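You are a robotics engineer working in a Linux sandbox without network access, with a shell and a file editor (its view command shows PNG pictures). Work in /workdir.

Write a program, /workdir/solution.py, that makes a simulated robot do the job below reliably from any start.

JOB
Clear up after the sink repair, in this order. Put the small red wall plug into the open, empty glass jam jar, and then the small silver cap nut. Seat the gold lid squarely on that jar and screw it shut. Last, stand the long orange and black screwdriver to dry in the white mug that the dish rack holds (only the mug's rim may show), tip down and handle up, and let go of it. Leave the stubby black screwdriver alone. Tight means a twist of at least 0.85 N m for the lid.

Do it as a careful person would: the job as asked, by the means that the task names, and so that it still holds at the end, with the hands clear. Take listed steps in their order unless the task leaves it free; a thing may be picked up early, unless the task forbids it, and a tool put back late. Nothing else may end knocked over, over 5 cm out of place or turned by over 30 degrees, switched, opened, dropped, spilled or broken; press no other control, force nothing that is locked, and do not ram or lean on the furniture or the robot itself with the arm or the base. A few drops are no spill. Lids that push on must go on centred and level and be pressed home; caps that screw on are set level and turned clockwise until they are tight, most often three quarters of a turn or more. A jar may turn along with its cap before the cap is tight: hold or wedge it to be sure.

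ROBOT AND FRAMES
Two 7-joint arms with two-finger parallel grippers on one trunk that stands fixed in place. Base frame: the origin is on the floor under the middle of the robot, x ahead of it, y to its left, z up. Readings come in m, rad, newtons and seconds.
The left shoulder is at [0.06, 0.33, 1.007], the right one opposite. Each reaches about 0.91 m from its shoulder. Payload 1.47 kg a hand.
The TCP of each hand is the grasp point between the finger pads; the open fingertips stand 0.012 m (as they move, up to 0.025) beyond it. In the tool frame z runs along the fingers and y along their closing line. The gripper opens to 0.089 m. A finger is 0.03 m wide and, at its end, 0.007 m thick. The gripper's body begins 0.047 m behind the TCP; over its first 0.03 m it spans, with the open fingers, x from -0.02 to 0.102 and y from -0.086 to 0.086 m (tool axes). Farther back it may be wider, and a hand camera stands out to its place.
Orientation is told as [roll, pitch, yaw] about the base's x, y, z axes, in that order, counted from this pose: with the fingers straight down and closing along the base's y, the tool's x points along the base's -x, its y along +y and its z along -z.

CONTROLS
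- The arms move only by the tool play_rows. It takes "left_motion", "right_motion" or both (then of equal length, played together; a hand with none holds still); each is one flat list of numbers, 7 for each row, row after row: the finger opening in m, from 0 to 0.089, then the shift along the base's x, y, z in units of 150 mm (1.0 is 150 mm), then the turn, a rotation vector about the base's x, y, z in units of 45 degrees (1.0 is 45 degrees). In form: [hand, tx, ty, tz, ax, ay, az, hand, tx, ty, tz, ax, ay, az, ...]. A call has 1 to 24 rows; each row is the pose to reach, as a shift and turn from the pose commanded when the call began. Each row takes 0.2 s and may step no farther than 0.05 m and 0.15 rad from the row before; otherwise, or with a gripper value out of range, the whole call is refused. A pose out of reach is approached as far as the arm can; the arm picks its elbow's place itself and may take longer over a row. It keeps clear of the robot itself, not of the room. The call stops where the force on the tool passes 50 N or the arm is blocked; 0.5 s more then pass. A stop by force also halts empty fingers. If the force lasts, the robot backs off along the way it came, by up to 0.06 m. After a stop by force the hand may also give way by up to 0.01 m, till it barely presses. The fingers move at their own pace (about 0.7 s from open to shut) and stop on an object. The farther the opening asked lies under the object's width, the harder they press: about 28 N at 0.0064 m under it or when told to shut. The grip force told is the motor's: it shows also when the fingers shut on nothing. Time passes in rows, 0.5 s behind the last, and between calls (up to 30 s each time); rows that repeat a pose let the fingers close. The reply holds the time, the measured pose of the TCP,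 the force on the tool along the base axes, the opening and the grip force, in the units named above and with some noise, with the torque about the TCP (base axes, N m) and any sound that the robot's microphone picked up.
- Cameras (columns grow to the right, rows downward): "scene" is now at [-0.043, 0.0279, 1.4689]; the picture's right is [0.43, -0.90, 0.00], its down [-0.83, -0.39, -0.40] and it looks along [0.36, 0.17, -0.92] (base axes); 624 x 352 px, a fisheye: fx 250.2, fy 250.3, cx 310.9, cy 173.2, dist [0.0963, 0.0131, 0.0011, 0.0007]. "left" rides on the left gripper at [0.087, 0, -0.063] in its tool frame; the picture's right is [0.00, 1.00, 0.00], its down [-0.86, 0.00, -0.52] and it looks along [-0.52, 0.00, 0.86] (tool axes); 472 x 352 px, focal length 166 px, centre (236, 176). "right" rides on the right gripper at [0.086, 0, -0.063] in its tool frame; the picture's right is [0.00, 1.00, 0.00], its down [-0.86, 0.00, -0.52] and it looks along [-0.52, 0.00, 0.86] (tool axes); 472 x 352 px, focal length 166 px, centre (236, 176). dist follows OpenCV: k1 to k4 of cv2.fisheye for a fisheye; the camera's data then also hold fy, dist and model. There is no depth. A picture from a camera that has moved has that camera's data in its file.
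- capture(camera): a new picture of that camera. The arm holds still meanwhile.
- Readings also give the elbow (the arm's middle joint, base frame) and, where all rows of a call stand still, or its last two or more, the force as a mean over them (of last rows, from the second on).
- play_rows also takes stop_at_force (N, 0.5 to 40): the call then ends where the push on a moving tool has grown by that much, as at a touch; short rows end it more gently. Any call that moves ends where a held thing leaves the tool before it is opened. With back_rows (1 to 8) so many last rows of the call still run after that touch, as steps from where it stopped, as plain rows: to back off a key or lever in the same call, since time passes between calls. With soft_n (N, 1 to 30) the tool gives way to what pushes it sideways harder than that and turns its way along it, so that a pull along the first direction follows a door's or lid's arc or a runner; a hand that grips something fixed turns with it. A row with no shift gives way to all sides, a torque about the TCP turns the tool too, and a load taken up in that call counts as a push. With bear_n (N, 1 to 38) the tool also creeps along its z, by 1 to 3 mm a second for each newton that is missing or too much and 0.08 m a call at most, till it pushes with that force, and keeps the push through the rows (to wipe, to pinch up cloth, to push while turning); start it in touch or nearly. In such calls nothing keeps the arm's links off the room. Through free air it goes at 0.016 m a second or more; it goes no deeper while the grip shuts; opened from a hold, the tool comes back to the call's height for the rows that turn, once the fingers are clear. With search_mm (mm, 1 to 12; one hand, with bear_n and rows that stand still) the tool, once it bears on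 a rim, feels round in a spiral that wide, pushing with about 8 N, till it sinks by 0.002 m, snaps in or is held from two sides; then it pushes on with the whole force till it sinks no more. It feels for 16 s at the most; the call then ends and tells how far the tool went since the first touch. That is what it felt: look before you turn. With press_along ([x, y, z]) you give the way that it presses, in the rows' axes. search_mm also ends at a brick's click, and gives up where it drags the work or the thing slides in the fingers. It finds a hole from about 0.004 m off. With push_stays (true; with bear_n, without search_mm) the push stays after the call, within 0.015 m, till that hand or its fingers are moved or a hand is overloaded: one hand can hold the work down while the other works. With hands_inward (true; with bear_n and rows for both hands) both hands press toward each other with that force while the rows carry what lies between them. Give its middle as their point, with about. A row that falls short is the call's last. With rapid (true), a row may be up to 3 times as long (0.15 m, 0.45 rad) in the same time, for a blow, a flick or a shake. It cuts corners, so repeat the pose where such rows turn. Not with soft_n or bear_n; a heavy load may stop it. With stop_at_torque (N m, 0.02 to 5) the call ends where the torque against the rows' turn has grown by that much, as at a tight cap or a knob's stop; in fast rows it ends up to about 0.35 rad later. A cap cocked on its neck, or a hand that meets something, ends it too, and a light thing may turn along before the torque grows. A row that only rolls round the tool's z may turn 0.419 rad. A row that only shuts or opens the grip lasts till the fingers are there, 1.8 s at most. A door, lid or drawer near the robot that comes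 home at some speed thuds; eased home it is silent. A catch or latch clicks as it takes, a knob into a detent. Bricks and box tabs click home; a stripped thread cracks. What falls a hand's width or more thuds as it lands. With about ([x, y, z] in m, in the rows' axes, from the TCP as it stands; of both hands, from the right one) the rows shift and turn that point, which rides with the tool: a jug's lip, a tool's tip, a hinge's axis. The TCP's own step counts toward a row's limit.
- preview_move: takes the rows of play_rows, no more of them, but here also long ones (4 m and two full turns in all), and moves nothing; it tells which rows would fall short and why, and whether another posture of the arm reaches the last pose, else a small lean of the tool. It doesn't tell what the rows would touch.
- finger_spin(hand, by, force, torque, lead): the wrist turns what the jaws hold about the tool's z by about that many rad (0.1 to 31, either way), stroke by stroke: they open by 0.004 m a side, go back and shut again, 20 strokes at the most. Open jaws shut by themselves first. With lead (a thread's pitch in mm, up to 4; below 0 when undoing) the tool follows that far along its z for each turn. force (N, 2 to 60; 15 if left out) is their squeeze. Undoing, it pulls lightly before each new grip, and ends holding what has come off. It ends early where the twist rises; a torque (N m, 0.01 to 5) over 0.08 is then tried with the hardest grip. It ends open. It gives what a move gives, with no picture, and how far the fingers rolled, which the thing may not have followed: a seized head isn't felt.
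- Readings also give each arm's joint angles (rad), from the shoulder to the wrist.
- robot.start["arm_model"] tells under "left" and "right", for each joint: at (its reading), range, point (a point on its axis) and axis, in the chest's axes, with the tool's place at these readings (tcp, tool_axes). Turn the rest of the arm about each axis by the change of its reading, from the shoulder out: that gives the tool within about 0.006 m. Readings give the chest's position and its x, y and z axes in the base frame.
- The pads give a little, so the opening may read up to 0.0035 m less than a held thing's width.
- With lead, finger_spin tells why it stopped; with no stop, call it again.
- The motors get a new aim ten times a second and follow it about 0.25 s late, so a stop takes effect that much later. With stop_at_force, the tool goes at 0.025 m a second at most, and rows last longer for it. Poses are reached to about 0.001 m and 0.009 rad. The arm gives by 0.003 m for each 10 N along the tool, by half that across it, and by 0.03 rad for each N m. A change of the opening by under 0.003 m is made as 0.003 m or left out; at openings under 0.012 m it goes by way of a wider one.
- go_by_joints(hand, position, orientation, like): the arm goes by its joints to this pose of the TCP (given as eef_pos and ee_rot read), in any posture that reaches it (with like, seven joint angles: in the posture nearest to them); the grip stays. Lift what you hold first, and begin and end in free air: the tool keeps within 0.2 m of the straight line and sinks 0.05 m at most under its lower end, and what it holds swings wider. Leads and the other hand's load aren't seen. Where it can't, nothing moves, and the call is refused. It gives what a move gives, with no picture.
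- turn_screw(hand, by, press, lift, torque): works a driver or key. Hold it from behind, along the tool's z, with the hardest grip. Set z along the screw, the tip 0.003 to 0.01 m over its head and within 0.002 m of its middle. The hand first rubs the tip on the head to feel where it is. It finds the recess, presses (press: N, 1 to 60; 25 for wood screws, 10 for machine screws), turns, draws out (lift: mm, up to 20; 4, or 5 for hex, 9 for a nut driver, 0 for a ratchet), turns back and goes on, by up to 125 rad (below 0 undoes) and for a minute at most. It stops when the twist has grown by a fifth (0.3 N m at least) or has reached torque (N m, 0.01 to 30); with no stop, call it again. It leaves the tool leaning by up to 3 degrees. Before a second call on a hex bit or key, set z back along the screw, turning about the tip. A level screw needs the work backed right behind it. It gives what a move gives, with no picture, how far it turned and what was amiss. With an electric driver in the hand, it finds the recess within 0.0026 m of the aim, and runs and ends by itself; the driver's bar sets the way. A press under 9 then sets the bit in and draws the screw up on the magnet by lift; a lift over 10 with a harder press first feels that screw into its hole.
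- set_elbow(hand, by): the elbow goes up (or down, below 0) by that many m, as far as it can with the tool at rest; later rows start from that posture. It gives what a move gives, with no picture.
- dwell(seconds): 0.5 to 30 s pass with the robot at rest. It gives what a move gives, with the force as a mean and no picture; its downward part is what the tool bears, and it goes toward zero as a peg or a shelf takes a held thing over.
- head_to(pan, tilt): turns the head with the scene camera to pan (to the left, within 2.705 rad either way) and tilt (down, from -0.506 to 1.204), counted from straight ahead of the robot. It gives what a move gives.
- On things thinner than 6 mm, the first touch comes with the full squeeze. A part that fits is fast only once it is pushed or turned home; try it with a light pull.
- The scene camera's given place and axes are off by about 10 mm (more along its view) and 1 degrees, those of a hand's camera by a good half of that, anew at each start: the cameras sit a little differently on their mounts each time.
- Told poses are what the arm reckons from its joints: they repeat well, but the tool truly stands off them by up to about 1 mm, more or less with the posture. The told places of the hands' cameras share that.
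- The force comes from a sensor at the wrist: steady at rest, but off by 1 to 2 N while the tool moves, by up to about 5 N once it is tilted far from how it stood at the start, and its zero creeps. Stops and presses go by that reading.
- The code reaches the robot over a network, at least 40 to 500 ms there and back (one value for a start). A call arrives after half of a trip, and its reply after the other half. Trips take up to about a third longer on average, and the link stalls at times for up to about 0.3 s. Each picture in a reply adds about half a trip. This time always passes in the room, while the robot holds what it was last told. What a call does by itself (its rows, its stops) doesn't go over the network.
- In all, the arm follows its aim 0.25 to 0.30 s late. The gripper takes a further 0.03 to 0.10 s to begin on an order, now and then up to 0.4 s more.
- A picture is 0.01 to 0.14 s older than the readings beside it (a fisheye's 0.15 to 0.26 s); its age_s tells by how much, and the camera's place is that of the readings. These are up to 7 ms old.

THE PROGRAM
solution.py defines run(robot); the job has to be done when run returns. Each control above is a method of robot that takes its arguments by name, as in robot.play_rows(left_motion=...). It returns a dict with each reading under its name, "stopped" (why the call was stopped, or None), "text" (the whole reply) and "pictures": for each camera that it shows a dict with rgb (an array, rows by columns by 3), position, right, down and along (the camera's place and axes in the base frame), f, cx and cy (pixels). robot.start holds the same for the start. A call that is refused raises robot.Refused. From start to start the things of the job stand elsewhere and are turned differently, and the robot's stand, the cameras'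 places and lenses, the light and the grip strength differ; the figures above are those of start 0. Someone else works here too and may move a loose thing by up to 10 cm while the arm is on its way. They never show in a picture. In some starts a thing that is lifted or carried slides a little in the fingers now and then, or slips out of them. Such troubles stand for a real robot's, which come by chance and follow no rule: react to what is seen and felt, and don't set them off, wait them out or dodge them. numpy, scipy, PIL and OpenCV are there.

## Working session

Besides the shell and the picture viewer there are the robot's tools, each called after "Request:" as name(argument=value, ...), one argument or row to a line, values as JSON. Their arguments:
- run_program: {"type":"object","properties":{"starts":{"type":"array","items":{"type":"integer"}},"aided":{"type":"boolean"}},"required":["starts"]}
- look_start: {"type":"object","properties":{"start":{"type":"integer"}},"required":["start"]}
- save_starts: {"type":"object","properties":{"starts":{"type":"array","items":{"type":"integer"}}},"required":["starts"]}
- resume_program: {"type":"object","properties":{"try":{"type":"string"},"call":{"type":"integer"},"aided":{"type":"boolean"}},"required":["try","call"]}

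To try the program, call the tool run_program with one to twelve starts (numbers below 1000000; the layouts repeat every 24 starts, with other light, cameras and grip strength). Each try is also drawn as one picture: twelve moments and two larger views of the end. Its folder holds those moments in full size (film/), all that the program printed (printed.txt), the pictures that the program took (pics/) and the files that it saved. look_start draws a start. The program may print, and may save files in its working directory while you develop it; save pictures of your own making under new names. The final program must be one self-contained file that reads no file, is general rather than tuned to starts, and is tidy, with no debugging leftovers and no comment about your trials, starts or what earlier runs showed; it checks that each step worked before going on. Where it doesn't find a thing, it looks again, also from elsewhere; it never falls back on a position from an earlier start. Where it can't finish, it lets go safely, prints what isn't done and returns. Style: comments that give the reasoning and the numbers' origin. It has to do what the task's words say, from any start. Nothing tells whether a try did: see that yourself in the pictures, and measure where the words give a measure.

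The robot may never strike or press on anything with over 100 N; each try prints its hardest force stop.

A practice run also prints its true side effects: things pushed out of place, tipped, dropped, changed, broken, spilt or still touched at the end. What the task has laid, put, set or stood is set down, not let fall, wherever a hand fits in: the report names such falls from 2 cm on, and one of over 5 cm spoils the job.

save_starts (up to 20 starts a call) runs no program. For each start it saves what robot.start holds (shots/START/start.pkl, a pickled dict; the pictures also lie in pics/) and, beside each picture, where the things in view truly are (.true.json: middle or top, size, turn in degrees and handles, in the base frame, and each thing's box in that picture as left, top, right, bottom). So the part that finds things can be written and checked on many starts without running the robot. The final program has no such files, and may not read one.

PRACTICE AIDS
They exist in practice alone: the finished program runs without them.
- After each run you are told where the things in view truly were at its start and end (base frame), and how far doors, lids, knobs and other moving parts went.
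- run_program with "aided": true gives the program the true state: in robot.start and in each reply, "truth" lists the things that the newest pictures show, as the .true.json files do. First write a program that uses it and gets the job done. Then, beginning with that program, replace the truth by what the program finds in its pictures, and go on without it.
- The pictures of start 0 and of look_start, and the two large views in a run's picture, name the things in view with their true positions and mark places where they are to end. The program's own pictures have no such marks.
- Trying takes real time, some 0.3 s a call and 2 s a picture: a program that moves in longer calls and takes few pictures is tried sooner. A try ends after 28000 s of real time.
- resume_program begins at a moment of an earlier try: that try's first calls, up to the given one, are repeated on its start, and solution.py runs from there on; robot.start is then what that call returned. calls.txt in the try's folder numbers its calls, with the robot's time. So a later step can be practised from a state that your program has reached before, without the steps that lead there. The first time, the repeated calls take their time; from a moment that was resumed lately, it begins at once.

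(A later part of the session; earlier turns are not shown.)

```bash
cd /workdir; mkdir -p dev; cat > dev/lay.py <<'E'
import json,pickle,glob,numpy as np
for s in list(range(28))+[48,49]:
    T={}
    for f in glob.glob(f'shots/{s}/pics/*.true.json'):
        for t in json.load(open(f))['things']: T[t['name']]=t
    d=pickle.load(open(f'shots/{s}/start.pkl','rb'))
    print('==',s,'L',d['left_eef_pos'],d['left_ee_rot'],'R',d['right_eef_pos'],d['right_ee_rot'],'chest',d['chest position'],d['chest axes'][0],'head',d['head pan, tilt'], 'f',d['pictures']['scene']['f'],d['pictures']['left']['f'],d['pictures']['right']['f'])
    for n in sorted(T):
        t=T[n]; print('   %-20s'%n,t['centre'],t['size'],t['yaw'],t['tilt'],t['foot_top_z'],t.get('handles',''))
E
python3 dev/lay.py
```

```text
== 0 L [0.3555, 0.164, 1.2192] [-0.002, 0.0, 0.0] R [0.2963, -0.121, 1.2775] [0.002, 0.002, 0.0] chest [-0.0, -0.0, 1.007] [1.0, 0.0, 0.0] head [0.442, 1.155] f 250.2 166.4 166.4
   cap nut              [0.554, -0.064, 0.938] [0.017, 0.02, 0.016] -40.0 0 [0.93, 0.946] 
   cross screwdriver    [0.47, 0.19, 0.945] [0.204, 0.034, 0.031] 0.0 0 [0.93, 0.961] [[0.414, 0.19, 0.945]]
   empty jam jar        [0.394, -0.103, 0.979] [0.076, 0.076, 0.098] -117.0 0 [0.93, 1.028] 
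   lid                  [0.47, 0.01, 0.937] [0.065, 0.064, 0.015] 0.0 0 [0.93, 0.945] 
   mug                  [0.737, 0.214, 1.005] [0.106, 0.089, 0.093] 100.0 0 [0.958, 1.051] [[0.765, 0.263, 1.011]]
   stubby screwdriver   [0.44, -0.26, 0.946] [0.095, 0.036, 0.033] 0.0 0 [0.93, 0.963] [[0.414, -0.26, 0.946]]
   wall plug            [0.426, 0.092, 0.935] [0.009, 0.04, 0.01] -113.0 1 [0.929, 0.94] 
== 1 L [0.3095, 0.0843, 1.2439] [0.0, 0.0, 0.0] R [0.3541, -0.1664, 1.2188] [-0.002, 0.0, 0.004] chest [-0.0001, -0.0001, 1.0072] [1.0, 0.0, 0.0] head [0.019, 0.531] f 250.2 166.4 166.4
   cap nut              [0.651, -0.094, 0.938] [0.017, 0.02, 0.016] -164.0 0 [0.93, 0.946] 
   cross screwdriver    [0.535, 0.109, 0.945] [0.204, 0.034, 0.031] -96.0 0 [0.93, 0.961] [[0.541, 0.165, 0.945]]
   empty jam jar        [0.45, -0.238, 0.979] [0.076, 0.076, 0.098] 3.0 0 [0.93, 1.028] 
   lid                  [0.52, -0.04, 0.937] [0.065, 0.064, 0.015] 0.0 0 [0.93, 0.945] 
   stubby screwdriver   [0.49, -0.31, 0.946] [0.095, 0.036, 0.033] 0.0 0 [0.93, 0.963] [[0.464, -0.31, 0.946]]
   wall plug            [0.449, -0.007, 0.935] [0.009, 0.04, 0.01] 109.0 1 [0.929, 0.94] 
== 2 L [0.3875, 0.0554, 1.2538] [0.0, 0.0, -0.002] R [0.3076, -0.2427, 1.2843] [0.0, -0.002, 0.002] chest [-0.0, 0.0001, 1.0069] [1.0, 0.0, 0.0] head [-0.234, 0.902] f 250.2 166.4 166.4
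   cap nut              [0.488, -0.007, 0.938] [0.017, 0.02, 0.016] 162.0 0 [0.93, 0.946] 
   cross screwdriver    [0.658, -0.017, 0.945] [0.204, 0.034, 0.031] -94.0 0 [0.93, 0.961] [[0.661, 0.039, 0.945]]
   empty jam jar        [0.534, -0.262, 0.979] [0.076, 0.076, 0.098] 20.0 0 [0.93, 1.028] 
   lid                  [0.57, -0.09, 0.937] [0.065, 0.064, 0.015] 0.0 0 [0.93, 0.945] 
   stubby screwdriver   [0.54, -0.36, 0.946] [0.095, 0.036, 0.033] 0.0 0 [0.93, 0.963] [[0.514, -0.36, 0.946]]
   wall plug            [0.665, -0.168, 0.935] [0.009, 0.04, 0.01] -18.0 1 [0.929, 0.94] 
== 3 L [0.3101, 0.0789, 1.2495] [0.0, 0.0, 0.0] R [0.3311, -0.2088, 1.2616] [0.0, 0.0, 0.0] chest [-0.0, -0.0002, 1.007] [1.0, 0.0, 0.0] head [0.054, 0.468] f 250.2 166.4 166.4
   cap nut              [0.683, -0.123, 0.938] [0.017, 0.02, 0.016] -28.0 0 [0.93, 0.946] 
   cross screwdriver    [0.518, 0.112, 0.945] [0.204, 0.034, 0.031] 122.0 0 [0.93, 0.961] [[0.548, 0.064, 0.945]]
   empty jam jar        [0.507, -0.226, 0.979] [0.076, 0.076, 0.098] -136.0 0 [0.93, 1.028] 
   lid                  [0.57, -0.04, 0.937] [0.065, 0.064, 0.015] 0.0 0 [0.93, 0.945] 
   stubby screwdriver   [0.54, -0.31, 0.946] [0.095, 0.036, 0.033] 0.0 0 [0.93, 0.963] [[0.514, -0.31, 0.946]]
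   wall plug            [0.49, -0.01, 0.935] [0.009, 0.04, 0.01] -113.0 1 [0.929, 0.94] 
== 4 L [0.3715, 0.1232, 1.219] [0.002, 0.0, -0.002] R [0.2745, -0.1654, 1.3033] [0.0, 0.0, -0.002] chest [0.0, 0.0001, 1.007] [1.0, 0.0, 0.0] head [-0.431, 0.541] f 250.2 166.4 166.4
   cap nut              [0.653, 0.051, 0.938] [0.017, 0.02, 0.016] -152.0 0 [0.93, 0.946] 
   cross screwdriver    [0.574, 0.153, 0.945] [0.204, 0.034, 0.031] 165.0 0 [0.93, 0.961] [[0.629, 0.138, 0.945]]
   empty jam jar        [0.564, -0.176, 0.979] [0.076, 0.076, 0.098] -121.0 0 [0.93, 1.028] 
   lid                  [0.57, -0.04, 0.937] [0.065, 0.064, 0.015] 0.0 0 [0.93, 0.945] 
   wall plug            [0.48, -0.149, 0.935] [0.009, 0.04, 0.01] -100.0 1 [0.929, 0.94] 
== 5 L [0.2934, 0.1302, 1.2912] [0.0, 0.0, 0.002] R [0.3514, -0.1733, 1.2452] [0.0, 0.0, -0.002] chest [0.0, 0.0002, 1.0071] [1.0, 0.0, 0.0] head [0.075, 0.867] f 250.2 166.4 166.4
   cap nut              [0.586, 0.142, 0.938] [0.017, 0.02, 0.016] -27.0 0 [0.93, 0.946] 
   cross screwdriver    [0.43, 0.123, 0.945] [0.204, 0.034, 0.031] -81.0 0 [0.93, 0.961] [[0.421, 0.179, 0.945]]
   empty jam jar        [0.476, -0.216, 0.979] [0.076, 0.076, 0.098] 96.0 0 [0.93, 1.028] 
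   lid                  [0.52, -0.04, 0.937] [0.065, 0.064, 0.015] 0.0 0 [0.93, 0.945] 
   stubby screwdriver   [0.49, -0.31, 0.946] [0.095, 0.036, 0.033] 0.0 0 [0.93, 0.963] [[0.464, -0.31, 0.946]]
   wall plug            [0.537, 0.035, 0.935] [0.009, 0.04, 0.01] -145.0 1 [0.929, 0.94] 
== 6 L [0.3868, 0.0597, 1.2189] [0.0, 0.0, 0.0] R [0.3439, -0.188, 1.2189] [-0.002, 0.0, 0.0] chest [0.0001, -0.0, 1.007] [1.0, 0.0, 0.0] head [0.265, 0.862] f 250.2 166.4 166.4
   cap nut              [0.566, -0.16, 0.938] [0.017, 0.02, 0.016] 169.0 0 [0.93, 0.946] 
   cross screwdriver    [0.452, 0.105, 0.945] [0.204, 0.034, 0.031] 134.0 0 [0.93, 0.961] [[0.491, 0.064, 0.945]]
   dip bowl             [0.655, -0.355, 0.96] [0.14, 0.136, 0.053] 0.0 0 [0.933, 0.986] 
   dish rack            [0.782, 0.027, 1.025] [0.316, 0.42, 0.19] 0.0 0 [0.93, 1.12] 
   empty jam jar        [0.444, -0.218, 0.979] [0.076, 0.076, 0.098] -76.0 0 [0.93, 1.028] 
   lid                  [0.47, -0.09, 0.937] [0.065, 0.064, 0.015] 0.0 0 [0.93, 0.945] 
   mug                  [0.737, 0.114, 1.005] [0.106, 0.089, 0.093] 100.0 0 [0.958, 1.051] [[0.765, 0.163, 1.011]]
   stubby screwdriver   [0.44, -0.36, 0.946] [0.095, 0.036, 0.033] 0.0 0 [0.93, 0.963] [[0.414, -0.36, 0.946]]
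   wall plug            [0.398, -0.042, 0.935] [0.009, 0.04, 0.01] -148.0 1 [0.929, 0.94] 
== 7 L [0.3054, 0.0951, 1.2844] [0.002, 0.0, -0.005] R [0.2776, -0.1617, 1.3038] [0.002, 0.0, 0.002] chest [0.0, -0.0001, 1.007] [1.0, 0.0, 0.0] head [-0.187, 0.984] f 250.2 166.4 166.4
   cap nut              [0.5, 0.055, 0.938] [0.017, 0.02, 0.016] -49.0 0 [0.93, 0.946] 
   cross screwdriver    [0.57, 0.14, 0.945] [0.204, 0.034, 0.031] 0.0 0 [0.93, 0.961] [[0.514, 0.14, 0.945]]
   empty jam jar        [0.563, -0.198, 0.979] [0.076, 0.076, 0.098] 102.0 0 [0.93, 1.028] 
   wall plug            [0.469, -0.062, 0.935] [0.009, 0.04, 0.01] -147.0 1 [0.929, 0.94] 
== 8 L [0.3082, 0.0877, 1.2506] [0.0, 0.0, 0.0] R [0.3205, -0.2245, 1.2827] [0.0, -0.002, 0.0] chest [0.0, 0.0001, 1.007] [1.0, 0.0, 0.0] head [-0.141, 0.742] f 250.2 166.4 166.4
   cap nut              [0.646, -0.054, 0.938] [0.017, 0.02, 0.016] 9.0 0 [0.93, 0.946] 
   cross screwdriver    [0.478, 0.063, 0.945] [0.204, 0.034, 0.031] -87.0 0 [0.93, 0.961] [[0.474, 0.119, 0.945]]
   empty jam jar        [0.539, -0.281, 0.979] [0.076, 0.076, 0.098] 103.0 0 [0.93, 1.028] 
   lid                  [0.57, -0.09, 0.937] [0.065, 0.064, 0.015] 0.0 0 [0.93, 0.945] 
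   stubby screwdriver   [0.54, -0.36, 0.946] [0.095, 0.036, 0.033] 0.0 0 [0.93, 0.963] [[0.514, -0.36, 0.946]]
   wall plug            [0.476, -0.175, 0.935] [0.009, 0.04, 0.01] -66.0 1 [0.929, 0.94] 
== 9 L [0.3042, 0.1005, 1.2878] [-0.002, 0.0, 0.0] R [0.3467, -0.183, 1.2481] [0.002, 0.002, 0.0] chest [-0.0001, 0.0001, 1.007] [1.0, 0.0, 0.0] head [-0.389, 0.675] f 250.2 166.4 166.4
   cap nut              [0.519, 0.061, 0.938] [0.017, 0.02, 0.016] 66.0 0 [0.93, 0.946] 
   cross screwdriver    [0.52, 0.14, 0.945] [0.204, 0.034, 0.031] 0.0 0 [0.93, 0.961] [[0.464, 0.14, 0.945]]
   empty jam jar        [0.479, -0.179, 0.979] [0.076, 0.076, 0.098] 93.0 0 [0.93, 1.028] 
   lid                  [0.52, -0.04, 0.937] [0.065, 0.064, 0.015] 0.0 0 [0.93, 0.945] 
   stubby screwdriver   [0.49, -0.31, 0.946] [0.095, 0.036, 0.033] 0.0 0 [0.93, 0.963] [[0.464, -0.31, 0.946]]
   wall plug            [0.415, 0.033, 0.935] [0.009, 0.04, 0.01] 40.0 1 [0.929, 0.94] 
== 10 L [0.3075, 0.091, 1.2467] [0.0, 0.0, 0.0] R [0.2917, -0.1324, 1.2848] [0.0, 0.0, 0.0] chest [0.0, -0.0001, 1.0071] [1.0, 0.0, 0.0] head [0.312, 1.056] f 250.2 166.4 166.4
   cap nut              [0.599, 0.054, 0.938] [0.017, 0.02, 0.016] -65.0 0 [0.93, 0.946] 
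   cross screwdriver    [0.531, 0.157, 0.945] [0.204, 0.034, 0.031] 8.0 0 [0.93, 0.961] [[0.475, 0.149, 0.945]]
   empty jam jar        [0.431, -0.165, 0.979] [0.076, 0.076, 0.098] 8.0 0 [0.93, 1.028] 
   lid                  [0.52, -0.04, 0.937] [0.065, 0.064, 0.015] 0.0 0 [0.93, 0.945] 
   stubby screwdriver   [0.49, -0.31, 0.946] [0.095, 0.036, 0.033] 0.0 0 [0.93, 0.963] [[0.464, -0.31, 0.946]]
   wall plug            [0.464, -0.033, 0.935] [0.009, 0.04, 0.01] -169.0 1 [0.929, 0.94] 
== 11 L [0.2908, 0.5119, 1.2469] [0.0, 0.0, 0.0] R [0.3575, -0.1585, 1.2192] [0.0, 0.002, 0.0] chest [0.0, -0.0, 1.0071] [1.0, 0.0, 0.0] head [-0.148, 0.99] f 250.2 166.4 166.4
   cap nut              [0.465, -0.072, 0.938] [0.017, 0.02, 0.016] 91.0 0 [0.93, 0.946] 
   cross screwdriver    [0.504, 0.138, 0.945] [0.204, 0.034, 0.031] -1.0 0 [0.93, 0.961] [[0.448, 0.139, 0.945]]
   empty jam jar        [0.484, -0.208, 0.979] [0.076, 0.076, 0.098] -57.0 0 [0.93, 1.028] 
   lid                  [0.52, -0.04, 0.937] [0.065, 0.064, 0.015] 0.0 0 [0.93, 0.945] 
   stubby screwdriver   [0.49, -0.31, 0.946] [0.095, 0.036, 0.033] 0.0 0 [0.93, 0.963] [[0.464, -0.31, 0.946]]
   wall plug            [0.633, 0.087, 0.935] [0.009, 0.04, 0.01] -58.0 1 [0.929, 0.94] 
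== 12 L [0.3778, 0.1022, 1.2187] [0.0, 0.0, 0.0] R [0.3209, -0.2241, 1.2634] [0.002, -0.002, 0.0] chest [0.0, 0.0001, 1.007] [1.0, 0.0, 0.0] head [-0.454, 0.796] f 250.2 166.4 166.4
   cap nut              [0.39, 0.02, 0.938] [0.017, 0.02, 0.016] 164.0 0 [0.93, 0.946] 
   cross screwdriver    [0.47, 0.14, 0.945] [0.204, 0.034, 0.031] 0.0 0 [0.93, 0.961] [[0.414, 0.14, 0.945]]
   empty jam jar        [0.457, -0.198, 0.979] [0.076, 0.076, 0.098] 156.0 0 [0.93, 1.028] 
   lid                  [0.47, -0.04, 0.937] [0.065, 0.064, 0.015] 0.0 0 [0.93, 0.945] 
   mug                  [0.737, 0.164, 1.005] [0.106, 0.089, 0.093] 100.0 0 [0.958, 1.051] [[0.765, 0.213, 1.011]]
   stubby screwdriver   [0.44, -0.31, 0.946] [0.095, 0.036, 0.033] 0.0 0 [0.93, 0.963] [[0.414, -0.31, 0.946]]
   wall plug            [0.435, -0.121, 0.935] [0.009, 0.04, 0.01] 73.0 1 [0.929, 0.94] 
== 13 L [0.3665, 0.1381, 1.2189] [0.0, 0.0, 0.0] R [0.2915, -0.1341, 1.2742] [0.0, 0.0, -0.002] chest [0.0001, -0.0, 1.007] [1.0, 0.0, 0.0] head [0.337, 0.665] f 250.2 166.4 166.4
   cap nut              [0.588, -0.099, 0.938] [0.017, 0.02, 0.016] -31.0 0 [0.93, 0.946] 
   cross screwdriver    [0.533, 0.155, 0.945] [0.204, 0.034, 0.031] 164.0 0 [0.93, 0.961] [[0.587, 0.139, 0.945]]
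   empty jam jar        [0.516, -0.209, 0.979] [0.076, 0.076, 0.098] -8.0 0 [0.93, 1.028] 
   lid                  [0.52, -0.04, 0.937] [0.065, 0.064, 0.015] 0.0 0 [0.93, 0.945] 
   stubby screwdriver   [0.49, -0.31, 0.946] [0.095, 0.036, 0.033] 0.0 0 [0.93, 0.963] [[0.464, -0.31, 0.946]]
   wall plug            [0.423, 0.072, 0.935] [0.009, 0.04, 0.01] -145.0 1 [0.929, 0.94] 
== 14 L [0.3801, 0.0936, 1.2194] [-0.002, -0.002, -0.003] R [0.3382, -0.1977, 1.2421] [0.0, 0.0, 0.0] chest [-0.0, 0.0001, 1.0071] [1.0, 0.0, 0.0] head [0.353, 0.494] f 250.2 166.4 166.4
   cap nut              [0.443, 0.024, 0.938] [0.017, 0.02, 0.016] 156.0 0 [0.93, 0.946] 
   cross screwdriver    [0.592, 0.122, 0.945] [0.204, 0.034, 0.031] 114.0 0 [0.93, 0.961] [[0.615, 0.07, 0.945]]
   empty jam jar        [0.494, -0.191, 0.979] [0.076, 0.076, 0.098] -93.0 0 [0.93, 1.028] 
   lid                  [0.52, -0.04, 0.937] [0.065, 0.064, 0.015] 0.0 0 [0.93, 0.945] 
   stubby screwdriver   [0.49, -0.31, 0.946] [0.095, 0.036, 0.033] 0.0 0 [0.93, 0.963] [[0.464, -0.31, 0.946]]
   wall plug            [0.492, 0.052, 0.935] [0.009, 0.04, 0.01] 60.0 1 [0.929, 0.94] 
== 15 L [0.3082, 0.0874, 1.2887] [0.0, 0.0, -0.002] R [0.2853, -0.147, 1.3001] [0.0, 0.0, 0.0] chest [0.0, -0.0001, 1.007] [1.0, 0.0, 0.0] head [0.239, 0.421] f 250.2 166.4 166.4
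   cross screwdriver    [0.57, 0.14, 0.945] [0.204, 0.034, 0.031] 0.0 0 [0.93, 0.961] [[0.514, 0.14, 0.945]]
   empty jam jar        [0.512, -0.219, 0.979] [0.076, 0.076, 0.098] 30.0 0 [0.93, 1.028] 
   wall plug            [0.596, -0.115, 0.935] [0.009, 0.04, 0.01] 148.0 1 [0.929, 0.94] 
== 16 L [0.3723, 0.1246, 1.2192] [-0.004, -0.001, 0.002] R [0.3455, -0.1851, 1.2522] [0.0, -0.006, 0.0] chest [0.0001, -0.0001, 1.0072] [1.0, 0.0, 0.0] head [0.047, 0.534] f 250.2 166.4 166.4
   cap nut              [0.587, -0.122, 0.938] [0.017, 0.02, 0.016] -124.0 0 [0.93, 0.946] 
   cross screwdriver    [0.52, 0.14, 0.945] [0.204, 0.034, 0.031] 0.0 0 [0.93, 0.961] [[0.464, 0.14, 0.945]]
   empty jam jar        [0.481, -0.171, 0.979] [0.076, 0.076, 0.098] -28.0 0 [0.93, 1.028] 
   lid                  [0.52, -0.04, 0.937] [0.065, 0.064, 0.015] 0.0 0 [0.93, 0.945] 
   stubby screwdriver   [0.49, -0.31, 0.946] [0.095, 0.036, 0.033] 0.0 0 [0.93, 0.963] [[0.464, -0.31, 0.946]]
   wall plug            [0.53, 0.078, 0.935] [0.009, 0.04, 0.01] -70.0 1 [0.929, 0.94] 
== 17 L [0.3685, 0.1313, 1.2511] [0.0, 0.0, 0.0] R [0.333, -0.2063, 1.2778] [0.0, 0.0, 0.0] chest [-0.0, -0.0001, 1.0068] [1.0, 0.0, 0.0] head [0.25, 1.019] f 250.2 166.4 166.4
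   cap nut              [0.515, -0.101, 0.938] [0.017, 0.02, 0.016] -19.0 0 [0.93, 0.946] 
   cross screwdriver    [0.52, 0.14, 0.945] [0.204, 0.034, 0.031] 0.0 0 [0.93, 0.961] [[0.464, 0.14, 0.945]]
   empty jam jar        [0.446, -0.178, 0.979] [0.076, 0.076, 0.098] 119.0 0 [0.93, 1.028] 
   lid                  [0.52, -0.04, 0.937] [0.065, 0.064, 0.015] 0.0 0 [0.93, 0.945] 
   stubby screwdriver   [0.49, -0.31, 0.946] [0.095, 0.036, 0.033] 0.0 0 [0.93, 0.963] [[0.464, -0.31, 0.946]]
   wall plug            [0.451, 0.005, 0.935] [0.009, 0.04, 0.01] 22.0 1 [0.929, 0.94] 
== 18 L [0.3823, 0.0838, 1.2189] [0.0, 0.0, 0.0] R [0.3119, -0.2365, 1.2192] [0.0, 0.0, 0.0] chest [0.0002, 0.0001, 1.0068] [1.0, 0.0, 0.0] head [0.01, 0.539] f 250.2 166.4 166.4
   cap nut              [0.541, -0.126, 0.938] [0.017, 0.02, 0.016] -145.0 0 [0.93, 0.946] 
   cross screwdriver    [0.369, -0.102, 0.945] [0.204, 0.034, 0.031] 89.0 0 [0.93, 0.961] [[0.368, -0.158, 0.945]]
   dip bowl             [0.655, -0.355, 0.96] [0.14, 0.136, 0.053] 0.0 0 [0.933, 0.986] 
   empty jam jar        [0.446, -0.214, 0.979] [0.076, 0.076, 0.098] -174.0 0 [0.93, 1.028] 
   lid                  [0.47, -0.09, 0.937] [0.065, 0.064, 0.015] 0.0 0 [0.93, 0.945] 
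   mug                  [0.737, 0.114, 1.005] [0.106, 0.089, 0.093] 100.0 0 [0.958, 1.051] [[0.765, 0.163, 1.011]]
   stubby screwdriver   [0.44, -0.36, 0.946] [0.095, 0.036, 0.033] 0.0 0 [0.93, 0.963] [[0.414, -0.36, 0.946]]
   wall plug            [0.382, 0.096, 0.935] [0.009, 0.04, 0.01] -147.0 1 [0.929, 0.94] 
== 19 L [0.3668, 0.1371, 1.2183] [0.0, 0.0, 0.0] R [0.3302, -0.2098, 1.2183] [-0.003, 0.001, -0.004] chest [0.0, 0.0001, 1.0071] [1.0, 0.0, 0.0] head [-0.182, 0.436] f 250.2 166.4 166.4
   cap nut              [0.565, -0.087, 0.938] [0.017, 0.02, 0.016] 7.0 0 [0.93, 0.946] 
   cross screwdriver    [0.413, 0.132, 0.945] [0.204, 0.034, 0.031] -75.0 0 [0.93, 0.961] [[0.399, 0.187, 0.945]]
   dip bowl             [0.655, -0.305, 0.96] [0.14, 0.136, 0.053] 0.0 0 [0.933, 0.986] 
   empty jam jar        [0.465, -0.129, 0.979] [0.076, 0.076, 0.098] -87.0 0 [0.93, 1.028] 
   lid                  [0.47, -0.04, 0.937] [0.065, 0.064, 0.015] 0.0 0 [0.93, 0.945] 
   mug                  [0.737, 0.164, 1.005] [0.106, 0.089, 0.093] 100.0 0 [0.958, 1.051] [[0.765, 0.213, 1.011]]
   stubby screwdriver   [0.44, -0.31, 0.946] [0.095, 0.036, 0.033] 0.0 0 [0.93, 0.963] [[0.414, -0.31, 0.946]]
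   wall plug            [0.393, -0.094, 0.935] [0.009, 0.04, 0.01] -55.0 1 [0.929, 0.94] 
== 20 L [0.3003, 0.1118, 1.2946] [0.0, 0.0, 0.0] R [0.3698, -0.1276, 1.2189] [0.0, 0.0, 0.002] chest [0.0, -0.0, 1.007] [1.0, 0.0, 0.0] head [-0.178, 1.089] f 250.2 166.4 166.4
   cap nut              [0.556, -0.07, 0.938] [0.017, 0.02, 0.016] -77.0 0 [0.93, 0.946] 
   cross screwdriver    [0.489, 0.203, 0.945] [0.204, 0.034, 0.031] -166.0 0 [0.93, 0.961] [[0.544, 0.217, 0.945]]
   dip bowl             [0.705, -0.255, 0.96] [0.14, 0.136, 0.053] 0.0 0 [0.933, 0.986] 
   empty jam jar        [0.449, -0.171, 0.979] [0.076, 0.076, 0.098] -32.0 0 [0.93, 1.028] 
   lid                  [0.52, 0.01, 0.937] [0.065, 0.064, 0.015] 0.0 0 [0.93, 0.945] 
   stubby screwdriver   [0.49, -0.26, 0.946] [0.095, 0.036, 0.033] 0.0 0 [0.93, 0.963] [[0.464, -0.26, 0.946]]
   wall plug            [0.422, 0.134, 0.935] [0.009, 0.04, 0.01] -76.0 1 [0.929, 0.94] 
== 21 L [0.3575, 0.1592, 1.2189] [0.0, 0.002, 0.0] R [0.3571, -0.1609, 1.219] [0.0, 0.0, 0.0] chest [0.0, 0.0001, 1.0072] [1.0, 0.0, 0.0] head [-0.469, 0.969] f 250.2 166.4 166.4
   cap nut              [0.629, 0.072, 0.938] [0.017, 0.02, 0.016] 168.0 0 [0.93, 0.946] 
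   cross screwdriver    [0.52, 0.14, 0.945] [0.204, 0.034, 0.031] 0.0 0 [0.93, 0.961] [[0.464, 0.14, 0.945]]
   empty jam jar        [0.512, -0.174, 0.979] [0.076, 0.076, 0.098] 15.0 0 [0.93, 1.028] 
   lid                  [0.52, -0.04, 0.937] [0.065, 0.064, 0.015] 0.0 0 [0.93, 0.945] 
   stubby screwdriver   [0.49, -0.31, 0.946] [0.095, 0.036, 0.033] 0.0 0 [0.93, 0.963] [[0.464, -0.31, 0.946]]
   wall plug            [0.528, 0.03, 0.935] [0.009, 0.04, 0.01] -106.0 1 [0.929, 0.94] 
== 22 L [0.3035, 0.1026, 1.2985] [0.0, 0.0, 0.0] R [0.2993, -0.1139, 1.2917] [0.0, 0.0, 0.0] chest [0.0, 0.0, 1.0071] [1.0, 0.0, 0.0] head [-0.216, 0.656] f 250.2 166.4 166.4
   cap nut              [0.427, -0.001, 0.938] [0.017, 0.02, 0.016] 151.0 0 [0.93, 0.946] 
   cross screwdriver    [0.578, 0.148, 0.945] [0.204, 0.034, 0.031] 103.0 0 [0.93, 0.961] [[0.591, 0.093, 0.945]]
   empty jam jar        [0.487, -0.143, 0.979] [0.076, 0.076, 0.098] 130.0 0 [0.93, 1.028] 
   lid                  [0.52, -0.04, 0.937] [0.065, 0.064, 0.015] 0.0 0 [0.93, 0.945] 
   stubby screwdriver   [0.49, -0.31, 0.946] [0.095, 0.036, 0.033] 0.0 0 [0.93, 0.963] [[0.464, -0.31, 0.946]]
   wall plug            [0.583, -0.034, 0.935] [0.009, 0.04, 0.01] 139.0 1 [0.929, 0.94] 
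== 23 L [0.3644, 0.1428, 1.2188] [0.0, 0.0, 0.0] R [0.2708, -0.1711, 1.3263] [0.0, 0.0, 0.002] chest [0.0001, 0.0001, 1.007] [1.0, 0.0, 0.0] head [0.033, 1.031] f 250.2 166.4 166.4
   cap nut              [0.609, -0.146, 0.938] [0.017, 0.02, 0.016] 103.0 0 [0.93, 0.946] 
   cross screwdriver    [0.594, 0.126, 0.945] [0.204, 0.034, 0.031] 121.0 0 [0.93, 0.961] [[0.623, 0.077, 0.945]]
   empty jam jar        [0.482, -0.138, 0.979] [0.076, 0.076, 0.098] -116.0 0 [0.93, 1.028] 
   lid                  [0.52, -0.04, 0.937] [0.065, 0.064, 0.015] 0.0 0 [0.93, 0.945] 
   wall plug            [0.446, 0.041, 0.935] [0.009, 0.04, 0.01] 152.0 1 [0.929, 0.94] 
== 24 L [0.2929, 0.1293, 1.2997] [0.0, 0.0, 0.0] R [0.3051, -0.0976, 1.2808] [0.0, -0.002, -0.002] chest [0.0, -0.0001, 1.0069] [1.0, 0.0, 0.0] head [0.342, 0.515] f 250.2 166.4 166.4
   cap nut              [0.554, -0.064, 0.938] [0.017, 0.02, 0.016] -40.0 0 [0.93, 0.946] 
   cross screwdriver    [0.47, 0.19, 0.945] [0.204, 0.034, 0.031] 0.0 0 [0.93, 0.961] [[0.414, 0.19, 0.945]]
   empty jam jar        [0.394, -0.103, 0.979] [0.076, 0.076, 0.098] -117.0 0 [0.93, 1.028] 
   lid                  [0.47, 0.01, 0.937] [0.065, 0.064, 0.015] 0.0 0 [0.93, 0.945] 
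   stubby screwdriver   [0.44, -0.26, 0.946] [0.095, 0.036, 0.033] 0.0 0 [0.93, 0.963] [[0.414, -0.26, 0.946]]
   wall plug            [0.426, 0.092, 0.935] [0.009, 0.04, 0.01] -113.0 1 [0.929, 0.94] 
== 25 L [0.3766, 0.1091, 1.219] [0.0, 0.0, 0.002] R [0.2848, -0.1472, 1.3112] [-0.002, 0.002, 0.0] chest [-0.0, 0.0002, 1.0068] [1.0, 0.0, 0.0] head [0.25, 0.559] f 250.2 166.4 166.4
   cross screwdriver    [0.535, 0.109, 0.945] [0.204, 0.034, 0.031] -96.0 0 [0.93, 0.961] [[0.541, 0.165, 0.945]]
   empty jam jar        [0.45, -0.238, 0.979] [0.076, 0.076, 0.098] 3.0 0 [0.93, 1.028] 
   lid                  [0.52, -0.04, 0.937] [0.065, 0.064, 0.015] 0.0 0 [0.93, 0.945] 
   stubby screwdriver   [0.49, -0.31, 0.946] [0.095, 0.036, 0.033] 0.0 0 [0.93, 0.963] [[0.464, -0.31, 0.946]]
   wall plug            [0.449, -0.007, 0.935] [0.009, 0.04, 0.01] 109.0 1 [0.929, 0.94] 
== 26 L [0.3777, 0.1033, 1.2195] [0.0, 0.0, 0.0] R [0.2771, -0.1607, 1.2917] [0.0, 0.0, 0.002] chest [-0.0001, 0.0, 1.007] [1.0, 0.0, 0.0] head [-0.38, 0.988] f 250.2 166.4 166.4
   cap nut              [0.488, -0.007, 0.938] [0.017, 0.02, 0.016] 162.0 0 [0.93, 0.946] 
   cross screwdriver    [0.658, -0.017, 0.945] [0.204, 0.034, 0.031] -94.0 0 [0.93, 0.961] [[0.661, 0.039, 0.945]]
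   empty jam jar        [0.534, -0.262, 0.979] [0.076, 0.076, 0.098] 20.0 0 [0.93, 1.028] 
   lid                  [0.57, -0.09, 0.937] [0.065, 0.064, 0.015] 0.0 0 [0.93, 0.945] 
== 27 L [0.3714, 0.1262, 1.2191] [-0.002, 0.0, 0.0] R [0.2644, -0.1804, 1.3155] [0.0, -0.002, 0.0] chest [-0.0002, 0.0001, 1.007] [1.0, 0.0, 0.0] head [-0.18, 0.911] f 250.2 166.4 166.4
   cross screwdriver    [0.518, 0.112, 0.945] [0.204, 0.034, 0.031] 122.0 0 [0.93, 0.961] [[0.548, 0.064, 0.945]]
   empty jam jar        [0.507, -0.226, 0.979] [0.076, 0.076, 0.098] -136.0 0 [0.93, 1.028] 
   lid                  [0.57, -0.04, 0.937] [0.065, 0.064, 0.015] 0.0 0 [0.93, 0.945] 
   wall plug            [0.49, -0.01, 0.935] [0.009, 0.04, 0.01] -113.0 1 [0.929, 0.94] 
== 48 L [0.3651, 0.1414, 1.2191] [0.0, 0.0, 0.0] R [0.287, -0.1422, 1.2769] [0.002, -0.002, 0.0] chest [0.0001, 0.0001, 1.0071] [1.0, 0.0, 0.0] head [-0.447, 0.878] f 250.2 166.4 166.4
   cap nut              [0.554, -0.064, 0.938] [0.017, 0.02, 0.016] -40.0 0 [0.93, 0.946] 
   cross screwdriver    [0.47, 0.19, 0.945] [0.204, 0.034, 0.031] 0.0 0 [0.93, 0.961] [[0.414, 0.19, 0.945]]
   empty jam jar        [0.394, -0.103, 0.979] [0.076, 0.076, 0.098] -117.0 0 [0.93, 1.028] 
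   lid                  [0.47, 0.01, 0.937] [0.065, 0.064, 0.015] 0.0 0 [0.93, 0.945] 
   mug                  [0.737, 0.214, 1.005] [0.106, 0.089, 0.093] 100.0 0 [0.958, 1.051] [[0.765, 0.263, 1.011]]
   stubby screwdriver   [0.44, -0.26, 0.946] [0.095, 0.036, 0.033] 0.0 0 [0.93, 0.963] [[0.414, -0.26, 0.946]]
   wall plug            [0.426, 0.092, 0.935] [0.009, 0.04, 0.01] -113.0 1 [0.929, 0.94] 
== 49 L [0.3715, 0.1233, 1.2479] [0.0, 0.0, 0.0] R [0.2636, -0.1819, 1.3204] [-0.001, 0.0, 0.0] chest [-0.0002, 0.0001, 1.0071] [1.0, 0.0, 0.0] head [-0.058, 1.035] f 250.2 166.4 166.4
   cap nut              [0.651, -0.094, 0.938] [0.017, 0.02, 0.016] -164.0 0 [0.93, 0.946] 
   cross screwdriver    [0.535, 0.109, 0.945] [0.204, 0.034, 0.031] -96.0 0 [0.93, 0.961] [[0.541, 0.165, 0.945]]
   empty jam jar        [0.45, -0.238, 0.979] [0.076, 0.076, 0.098] 3.0 0 [0.93, 1.028] 
   lid                  [0.52, -0.04, 0.937] [0.065, 0.064, 0.015] 0.0 0 [0.93, 0.945] 
   wall plug            [0.449, -0.007, 0.935] [0.009, 0.04, 0.01] 109.0 1 [0.929, 0.94] 
```

```bash
cd /workdir; cat > dev/mont.py <<'E'
import sys,cv2,numpy as np
def mont(files,out,cols=2,scale=1.5,labels=True):
    ims=[]
    for f in files:
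        im=cv2.imread(f) if isinstance(f,str) else f
        im=cv2.resize(im,None,fx=scale,fy=scale,interpolation=cv2.INTER_CUBIC)
        if labels and isinstance(f,str): cv2.putText(im,'/'.join(f.split('/')[-3:]),(4,14),0,0.45,(0,255,255),1)
        ims.append(im)
    h=max(i.shape[0] for i in ims);w=max(i.shape[1] for i in ims)
    rows=(len(ims)+cols-1)//cols
    M=np.zeros((rows*h,cols*w,3),np.uint8)
    for k,i in enumerate(ims): M[k//cols*h:k//cols*h+i.shape[0],k%cols*w:k%cols*w+i.shape[1]]=i
    cv2.imwrite(out,M)
if __name__=='__main__':
    mont(sys.argv[4:],sys.argv[1],int(sys.argv[2]),float(sys.argv[3]))
E
python3 dev/mont.py /tmp/a.png 2 1.5 shots/{1,3,6,18,19,14}/pics/000_scene.png
```

```text
(no output)
```

View /tmp/a.png

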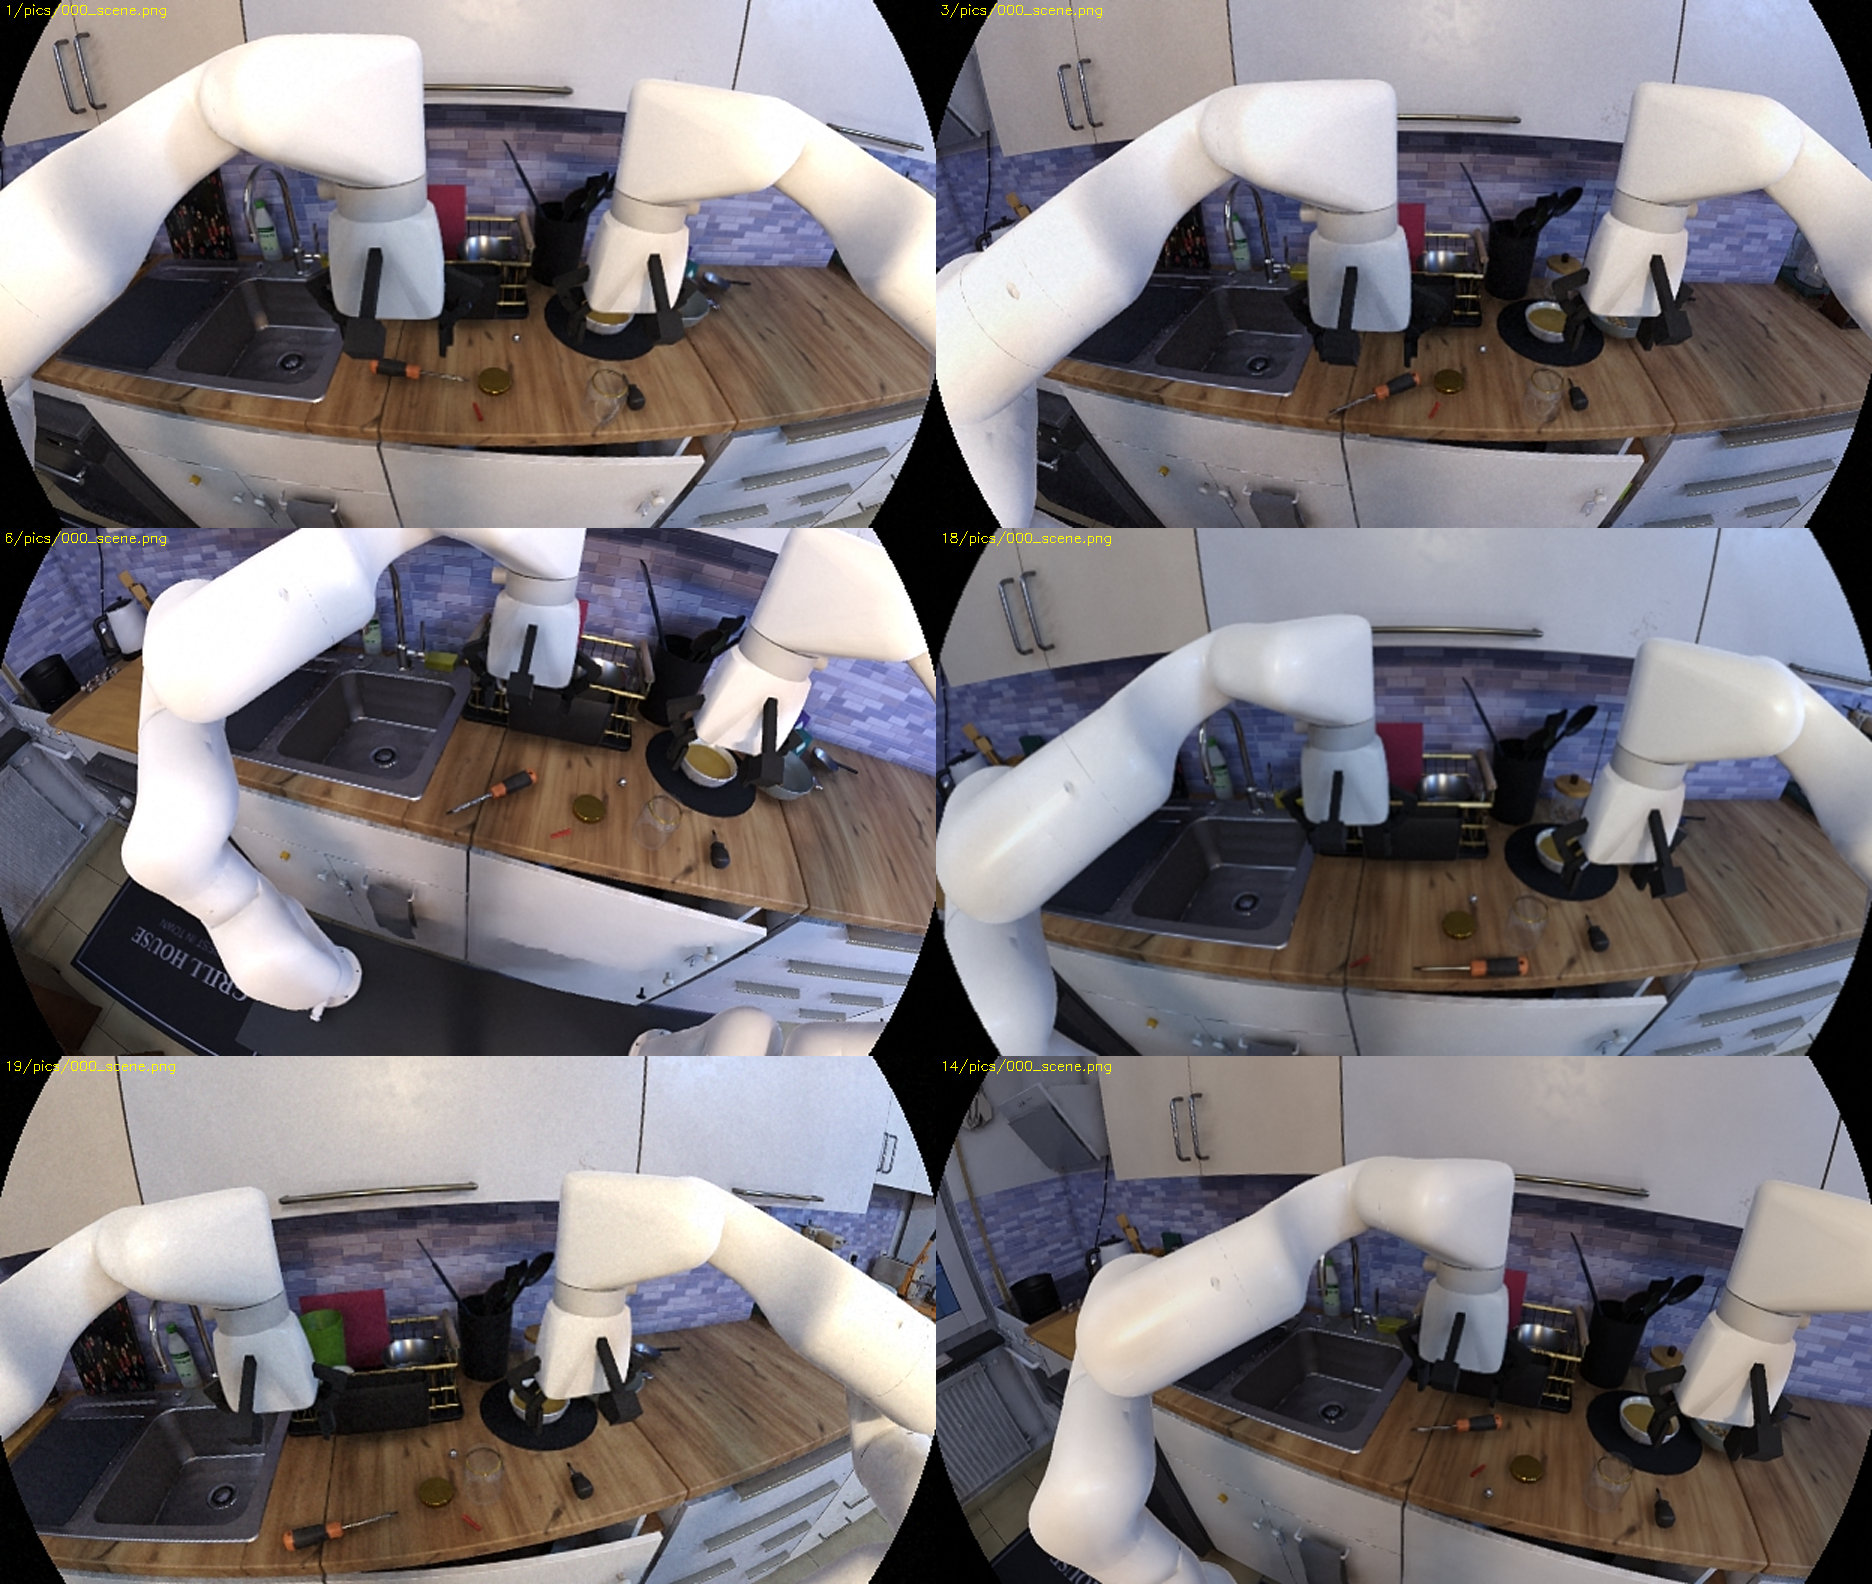

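```bash
cd /workdir; cat > dev/lib0.py <<'E'
import numpy as np, cv2, pickle, time
from scipy.spatial.transform import Rotation as Rot
R0=np.diag([-1.,1.,-1.])
def rpy2R(r): return Rot.from_euler('xyz',r).as_matrix()@R0
def R2rpy(R): return Rot.from_matrix(R@R0).as_euler('xyz')
def rot(ax,a): 
    return Rot.from_rotvec(np.eye(3)['xyz'.index(ax)]*a).as_matrix()
class Bot:
    def __init__(s,robot):
        s.r=robot; s.last=robot.start; s.grip={h:s.last[h+'_grip_width'] for h in('left','right')}; s.n=0; s.log=[]
    def pose(s,h): return np.array(s.last[h+'_eef_pos']), rpy2R(s.last[h+'_ee_rot'])
    def rows(s,h,p,R,g=None,step=0.045,astep=0.14,n=None):
        p0,R0_=s.pose(h); d=np.array(p)-p0; rv=Rot.from_matrix(R@R0_.T).as_rotvec()
        if g is not None: s.grip[h]=g
        n=n or max(1,int(np.ceil(max(np.linalg.norm(d)/step,np.linalg.norm(rv)/astep))))
        return [[min(0.089,s.grip[h]),*(d*k/n/0.15),*(rv*k/n/(np.pi/4))] for k in range(1,n+1)]
    def move(s,h,p,R,g=None,step=0.045,hold=0,**kw):
        while True:
            rows=s.rows(h,p,R,g,step)
            rr=rows[:24] if len(rows)+hold>24 else rows+[rows[-1]]*hold
            s.last=s.r.play_rows(**{h+'_motion':[float(x) for r in rr for x in r]},**kw)
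            if s.last['stopped']: print('STOP',s.last['stopped']); break
            if len(rows)<=24: break
        q,Q=s.pose(h)
        print('move',h,np.round(p,3),'err',np.round(q-p,4),np.round(Rot.from_matrix(Q@R.T).magnitude(),3),'F',s.last[h+'_force'],'j',s.last[h+'_joint angles'],'pics',list(s.last.get('pictures',{})))
        return s.last
    def cap(s,c,tag=''):
        r=s.r.capture(camera=c); s.n+=1
        s.log.append((tag,c,r)); return r['pictures'][c]
    def save(s): pickle.dump(s.log,open('log.pkl','wb'))
E
cat dev/lib0.py > solution.py; cat >> solution.py <<'E'
def run(robot):
    b=Bot(robot)
    b.move('left',[0.25,0.5,1.25],R0)
    print(b.last['text']); print(b.last.keys())
    b.move('right',[0.25,-0.5,1.25],R0)
    r=robot.head_to(pan=0.0,tilt=0.65); print(r['text'], list(r.get('pictures',{})))
    b.cap('scene'); print(b.log[-1][2]['text'])
    b.move('left',[0.45,0.2,1.25],R0); b.cap('left')
    b.move('left',[0.60,0.2,1.25],rot('y',-0.3)@R0); b.cap('left')
    b.move('left',[0.66,0.2,1.2],rot('y',-0.2)@R0); b.cap('left')
    b.move('left',[0.5,0.2,1.2],R0); 
    b.move('left',[0.5,0.1,1.08],R0); b.cap('left')
    b.move('left',[0.45,0.1,1.03],R0); b.cap('left')
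    b.move('left',[0.35,0.4,1.2],R0);
    b.move('right',[0.45,-0.1,1.2],R0); b.cap('right')
    b.move('right',[0.42,-0.1,1.1],R0); b.cap('right')
    b.move('right',[0.55,-0.064,1.1],R0);
    b.move('right',[0.55,-0.064,1.02],R0); b.cap('right')
    b.move('right',[0.55,-0.064,1.15],R0);
    b.save()
E
```

```text
(no output)
```

Request:
run_program(
  starts=[0],
  aided=true,
)

```text
start 0: the program ran to its end; ended at 32 s after 24 calls; force stops 1, the hardest at 50 N; side effects: none; picture: runs/003_start0/film.png
truly, at the start (base frame, m): wall plug middle [0.426, 0.092, 0.935], turned -113.0 degrees; empty jam jar middle [0.394, -0.103, 0.979], turned -117.0 degrees; cap nut middle [0.554, -0.064, 0.938], turned -40.0 degrees; cross screwdriver middle [0.47, 0.19, 0.945], turned 0.0 degrees; lid middle [0.47, 0.01, 0.937], turned 0.0 degrees; stubby screwdriver middle [0.44, -0.26, 0.946], turned 0.0 degrees; mug middle [0.737, 0.214, 1.005], turned 100.0 degrees
truly, at the end (base frame, m): wall plug middle [0.426, 0.092, 0.935], turned -113.0 degrees; empty jam jar middle [0.394, -0.103, 0.979], turned -117.0 degrees; cap nut middle [0.554, -0.064, 0.938], turned -40.0 degrees; cross screwdriver middle [0.47, 0.19, 0.945], turned 0.0 degrees; lid middle [0.47, 0.01, 0.937], turned 0.0 degrees; dip bowl middle [0.655, -0.255, 0.96], turned 0.0 degrees; steel bowl middle [0.79, 0.03, 1.008], turned 0.0 degrees; nylon skimmer middle [0.835, -0.166, 1.091], turned -74.0 degrees; stubby screwdriver middle [0.44, -0.26, 0.946], turned 0.0 degrees; round table mat middle [0.675, -0.265, 0.931], turned 0.0 degrees; dish rack middle [0.782, 0.127, 1.025], turned 0.0 degrees; nylon spoon middle [0.849, -0.221, 1.072], turned -54.0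 degrees; mug middle [0.737, 0.214, 1.005], turned 100.0 degrees; black utensil crock middle [0.872, -0.175, 1.03], turned 0.0 degrees; nylon spatula middle [0.874, -0.23, 1.084], turned -57.0 degrees; nylon spoon middle [0.88, -0.212, 1.087], turned -54.0 degrees
truly, parts that move: sink tap spout turns from 0 (shut) to 60 (open) degrees: 0 at the start, 0 to 0 on the way, 0 at the end; glass wall cupboard flap turns from 0 (shut) to 85 (open) degrees: 0 at the start, 0 to 0 on the way, -0 at the end
idth: 0.0888
left_finger_force: 0.0
left_joint angles: [1.154, -1.019, -0.496, 1.576, -0.654, 2.414, -2.784]
left_elbow: [-0.0081, 0.5459, 1.2002]
right_eef_pos: [0.25, -0.4992, 1.2507]
right_ee_rot: [0.002, 0.0, 0.0]
right_force: [0.0, 0.1, -0.1]
right_moment: [-0.01, -0.01, 0.0]
right_grip_width: 0.0888
right_finger_force: 0.0
right_joint angles: [1.148, -1.012, -0.497, 1.573, -0.649, 2.41, -2.789]
right_elbow: [-0.0092, -0.545, 1.201]
chest position: [-0.0, -0.0, 1.007]
chest axes: [[1.0, 0.0, 0.0], [0.0, 1.0, 0.0], [0.0, 0.0, 1.0]]
head pan, tilt: [-0.002, 0.649] []
taken
move left [0.45 0.2  1.25] err [0.0003 0.002  0.0004] 0.004 F [-0.6, 0.7, -0.1] j [1.656, -0.099, -1.22, 1.229, -0.103, 1.948, -2.742] pics []
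move left [0.6  0.2  1.25] err [ 0.0001 -0.0022  0.    ] 0.003 F [0.1, 0.4, 0.3] j [1.004, 0.333, -1.051, 1.03, 0.281, 1.63, -3.061] pics []
STOP stopped in row 2 (left hand): the force on the tool passed its limit at 50 N (the readings are from after the stop); the commanded pose is now the measured one
move left [0.66 0.2  1.2 ] err [-0.0426 -0.005   0.0363] 0.074 F [0.1, 0.3, 0.5] j [0.831, 0.387, -0.887, 0.949, 0.291, 1.651, -3.054] pics []
move left [0.5 0.2 1.2] err [-0.0005  0.0006 -0.0007] 0.007 F [-0.6, 0.1, -0.4] j [1.08, 0.054, -0.833, 1.319, 0.037, 1.784, -2.887] pics []
move left [0.5  0.1  1.08] err [0.0007 0.0011 0.0007] 0.006 F [-0.3, 0.2, 0.3] j [1.145, 0.086, -0.705, 1.635, 0.059, 1.445, -2.71] pics []
move left [0.45 0.1  1.03] err [-0.0002 -0.0005 -0.0001] 0.002 F [-0.6, 0.3, 0.4] j [1.197, -0.11, -0.63, 1.957, -0.068, 1.274, -2.553] pics []
move left [0.35 0.4  1.2 ] err [ 0.0002  0.0009 -0.0008] 0.006 F [-0.2, -0.1, -0.5] j [1.016, -0.764, -0.628, 1.789, -0.454, 1.969, -2.798] pics []
move right [ 0.45 -0.1   1.2 ] err [-0.0002 -0.0025  0.0005] 0.003 F [-0.2, 0.0, -0.3] j [1.482, 0.028, -0.979, 1.34, 0.028, 1.785, -2.632] pics []
move right [ 0.42 -0.1   1.1 ] err [ 0.0005  0.0016 -0.0009] 0.004 F [0.0, -0.1, -0.3] j [1.552, -0.269, -0.841, 1.838, -0.202, 1.485, -2.393] pics []
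move right [ 0.55  -0.064  1.1  ] err [ 0.      0.0002 -0.0005] 0.005 F [0.1, -0.1, -0.6] j [1.183, 0.456, -0.979, 1.251, 0.372, 1.623, -2.866] pics []
move right [ 0.55  -0.064  1.02 ] err [ 0.0001 -0.0006  0.0008] 0.007 F [0.0, 0.4, 0.0] j [1.281, 0.438, -1.0, 1.522, 0.372, 1.386, -2.894] pics []
move right [ 0.55  -0.064  1.15 ] err [-0.0007  0.0001 -0.001 ] 0.003 F [-0.1, -0.3, -0.5] j [1.065, 0.515, -0.963, 0.998, 0.431, 1.808, -2.864] pics []
```

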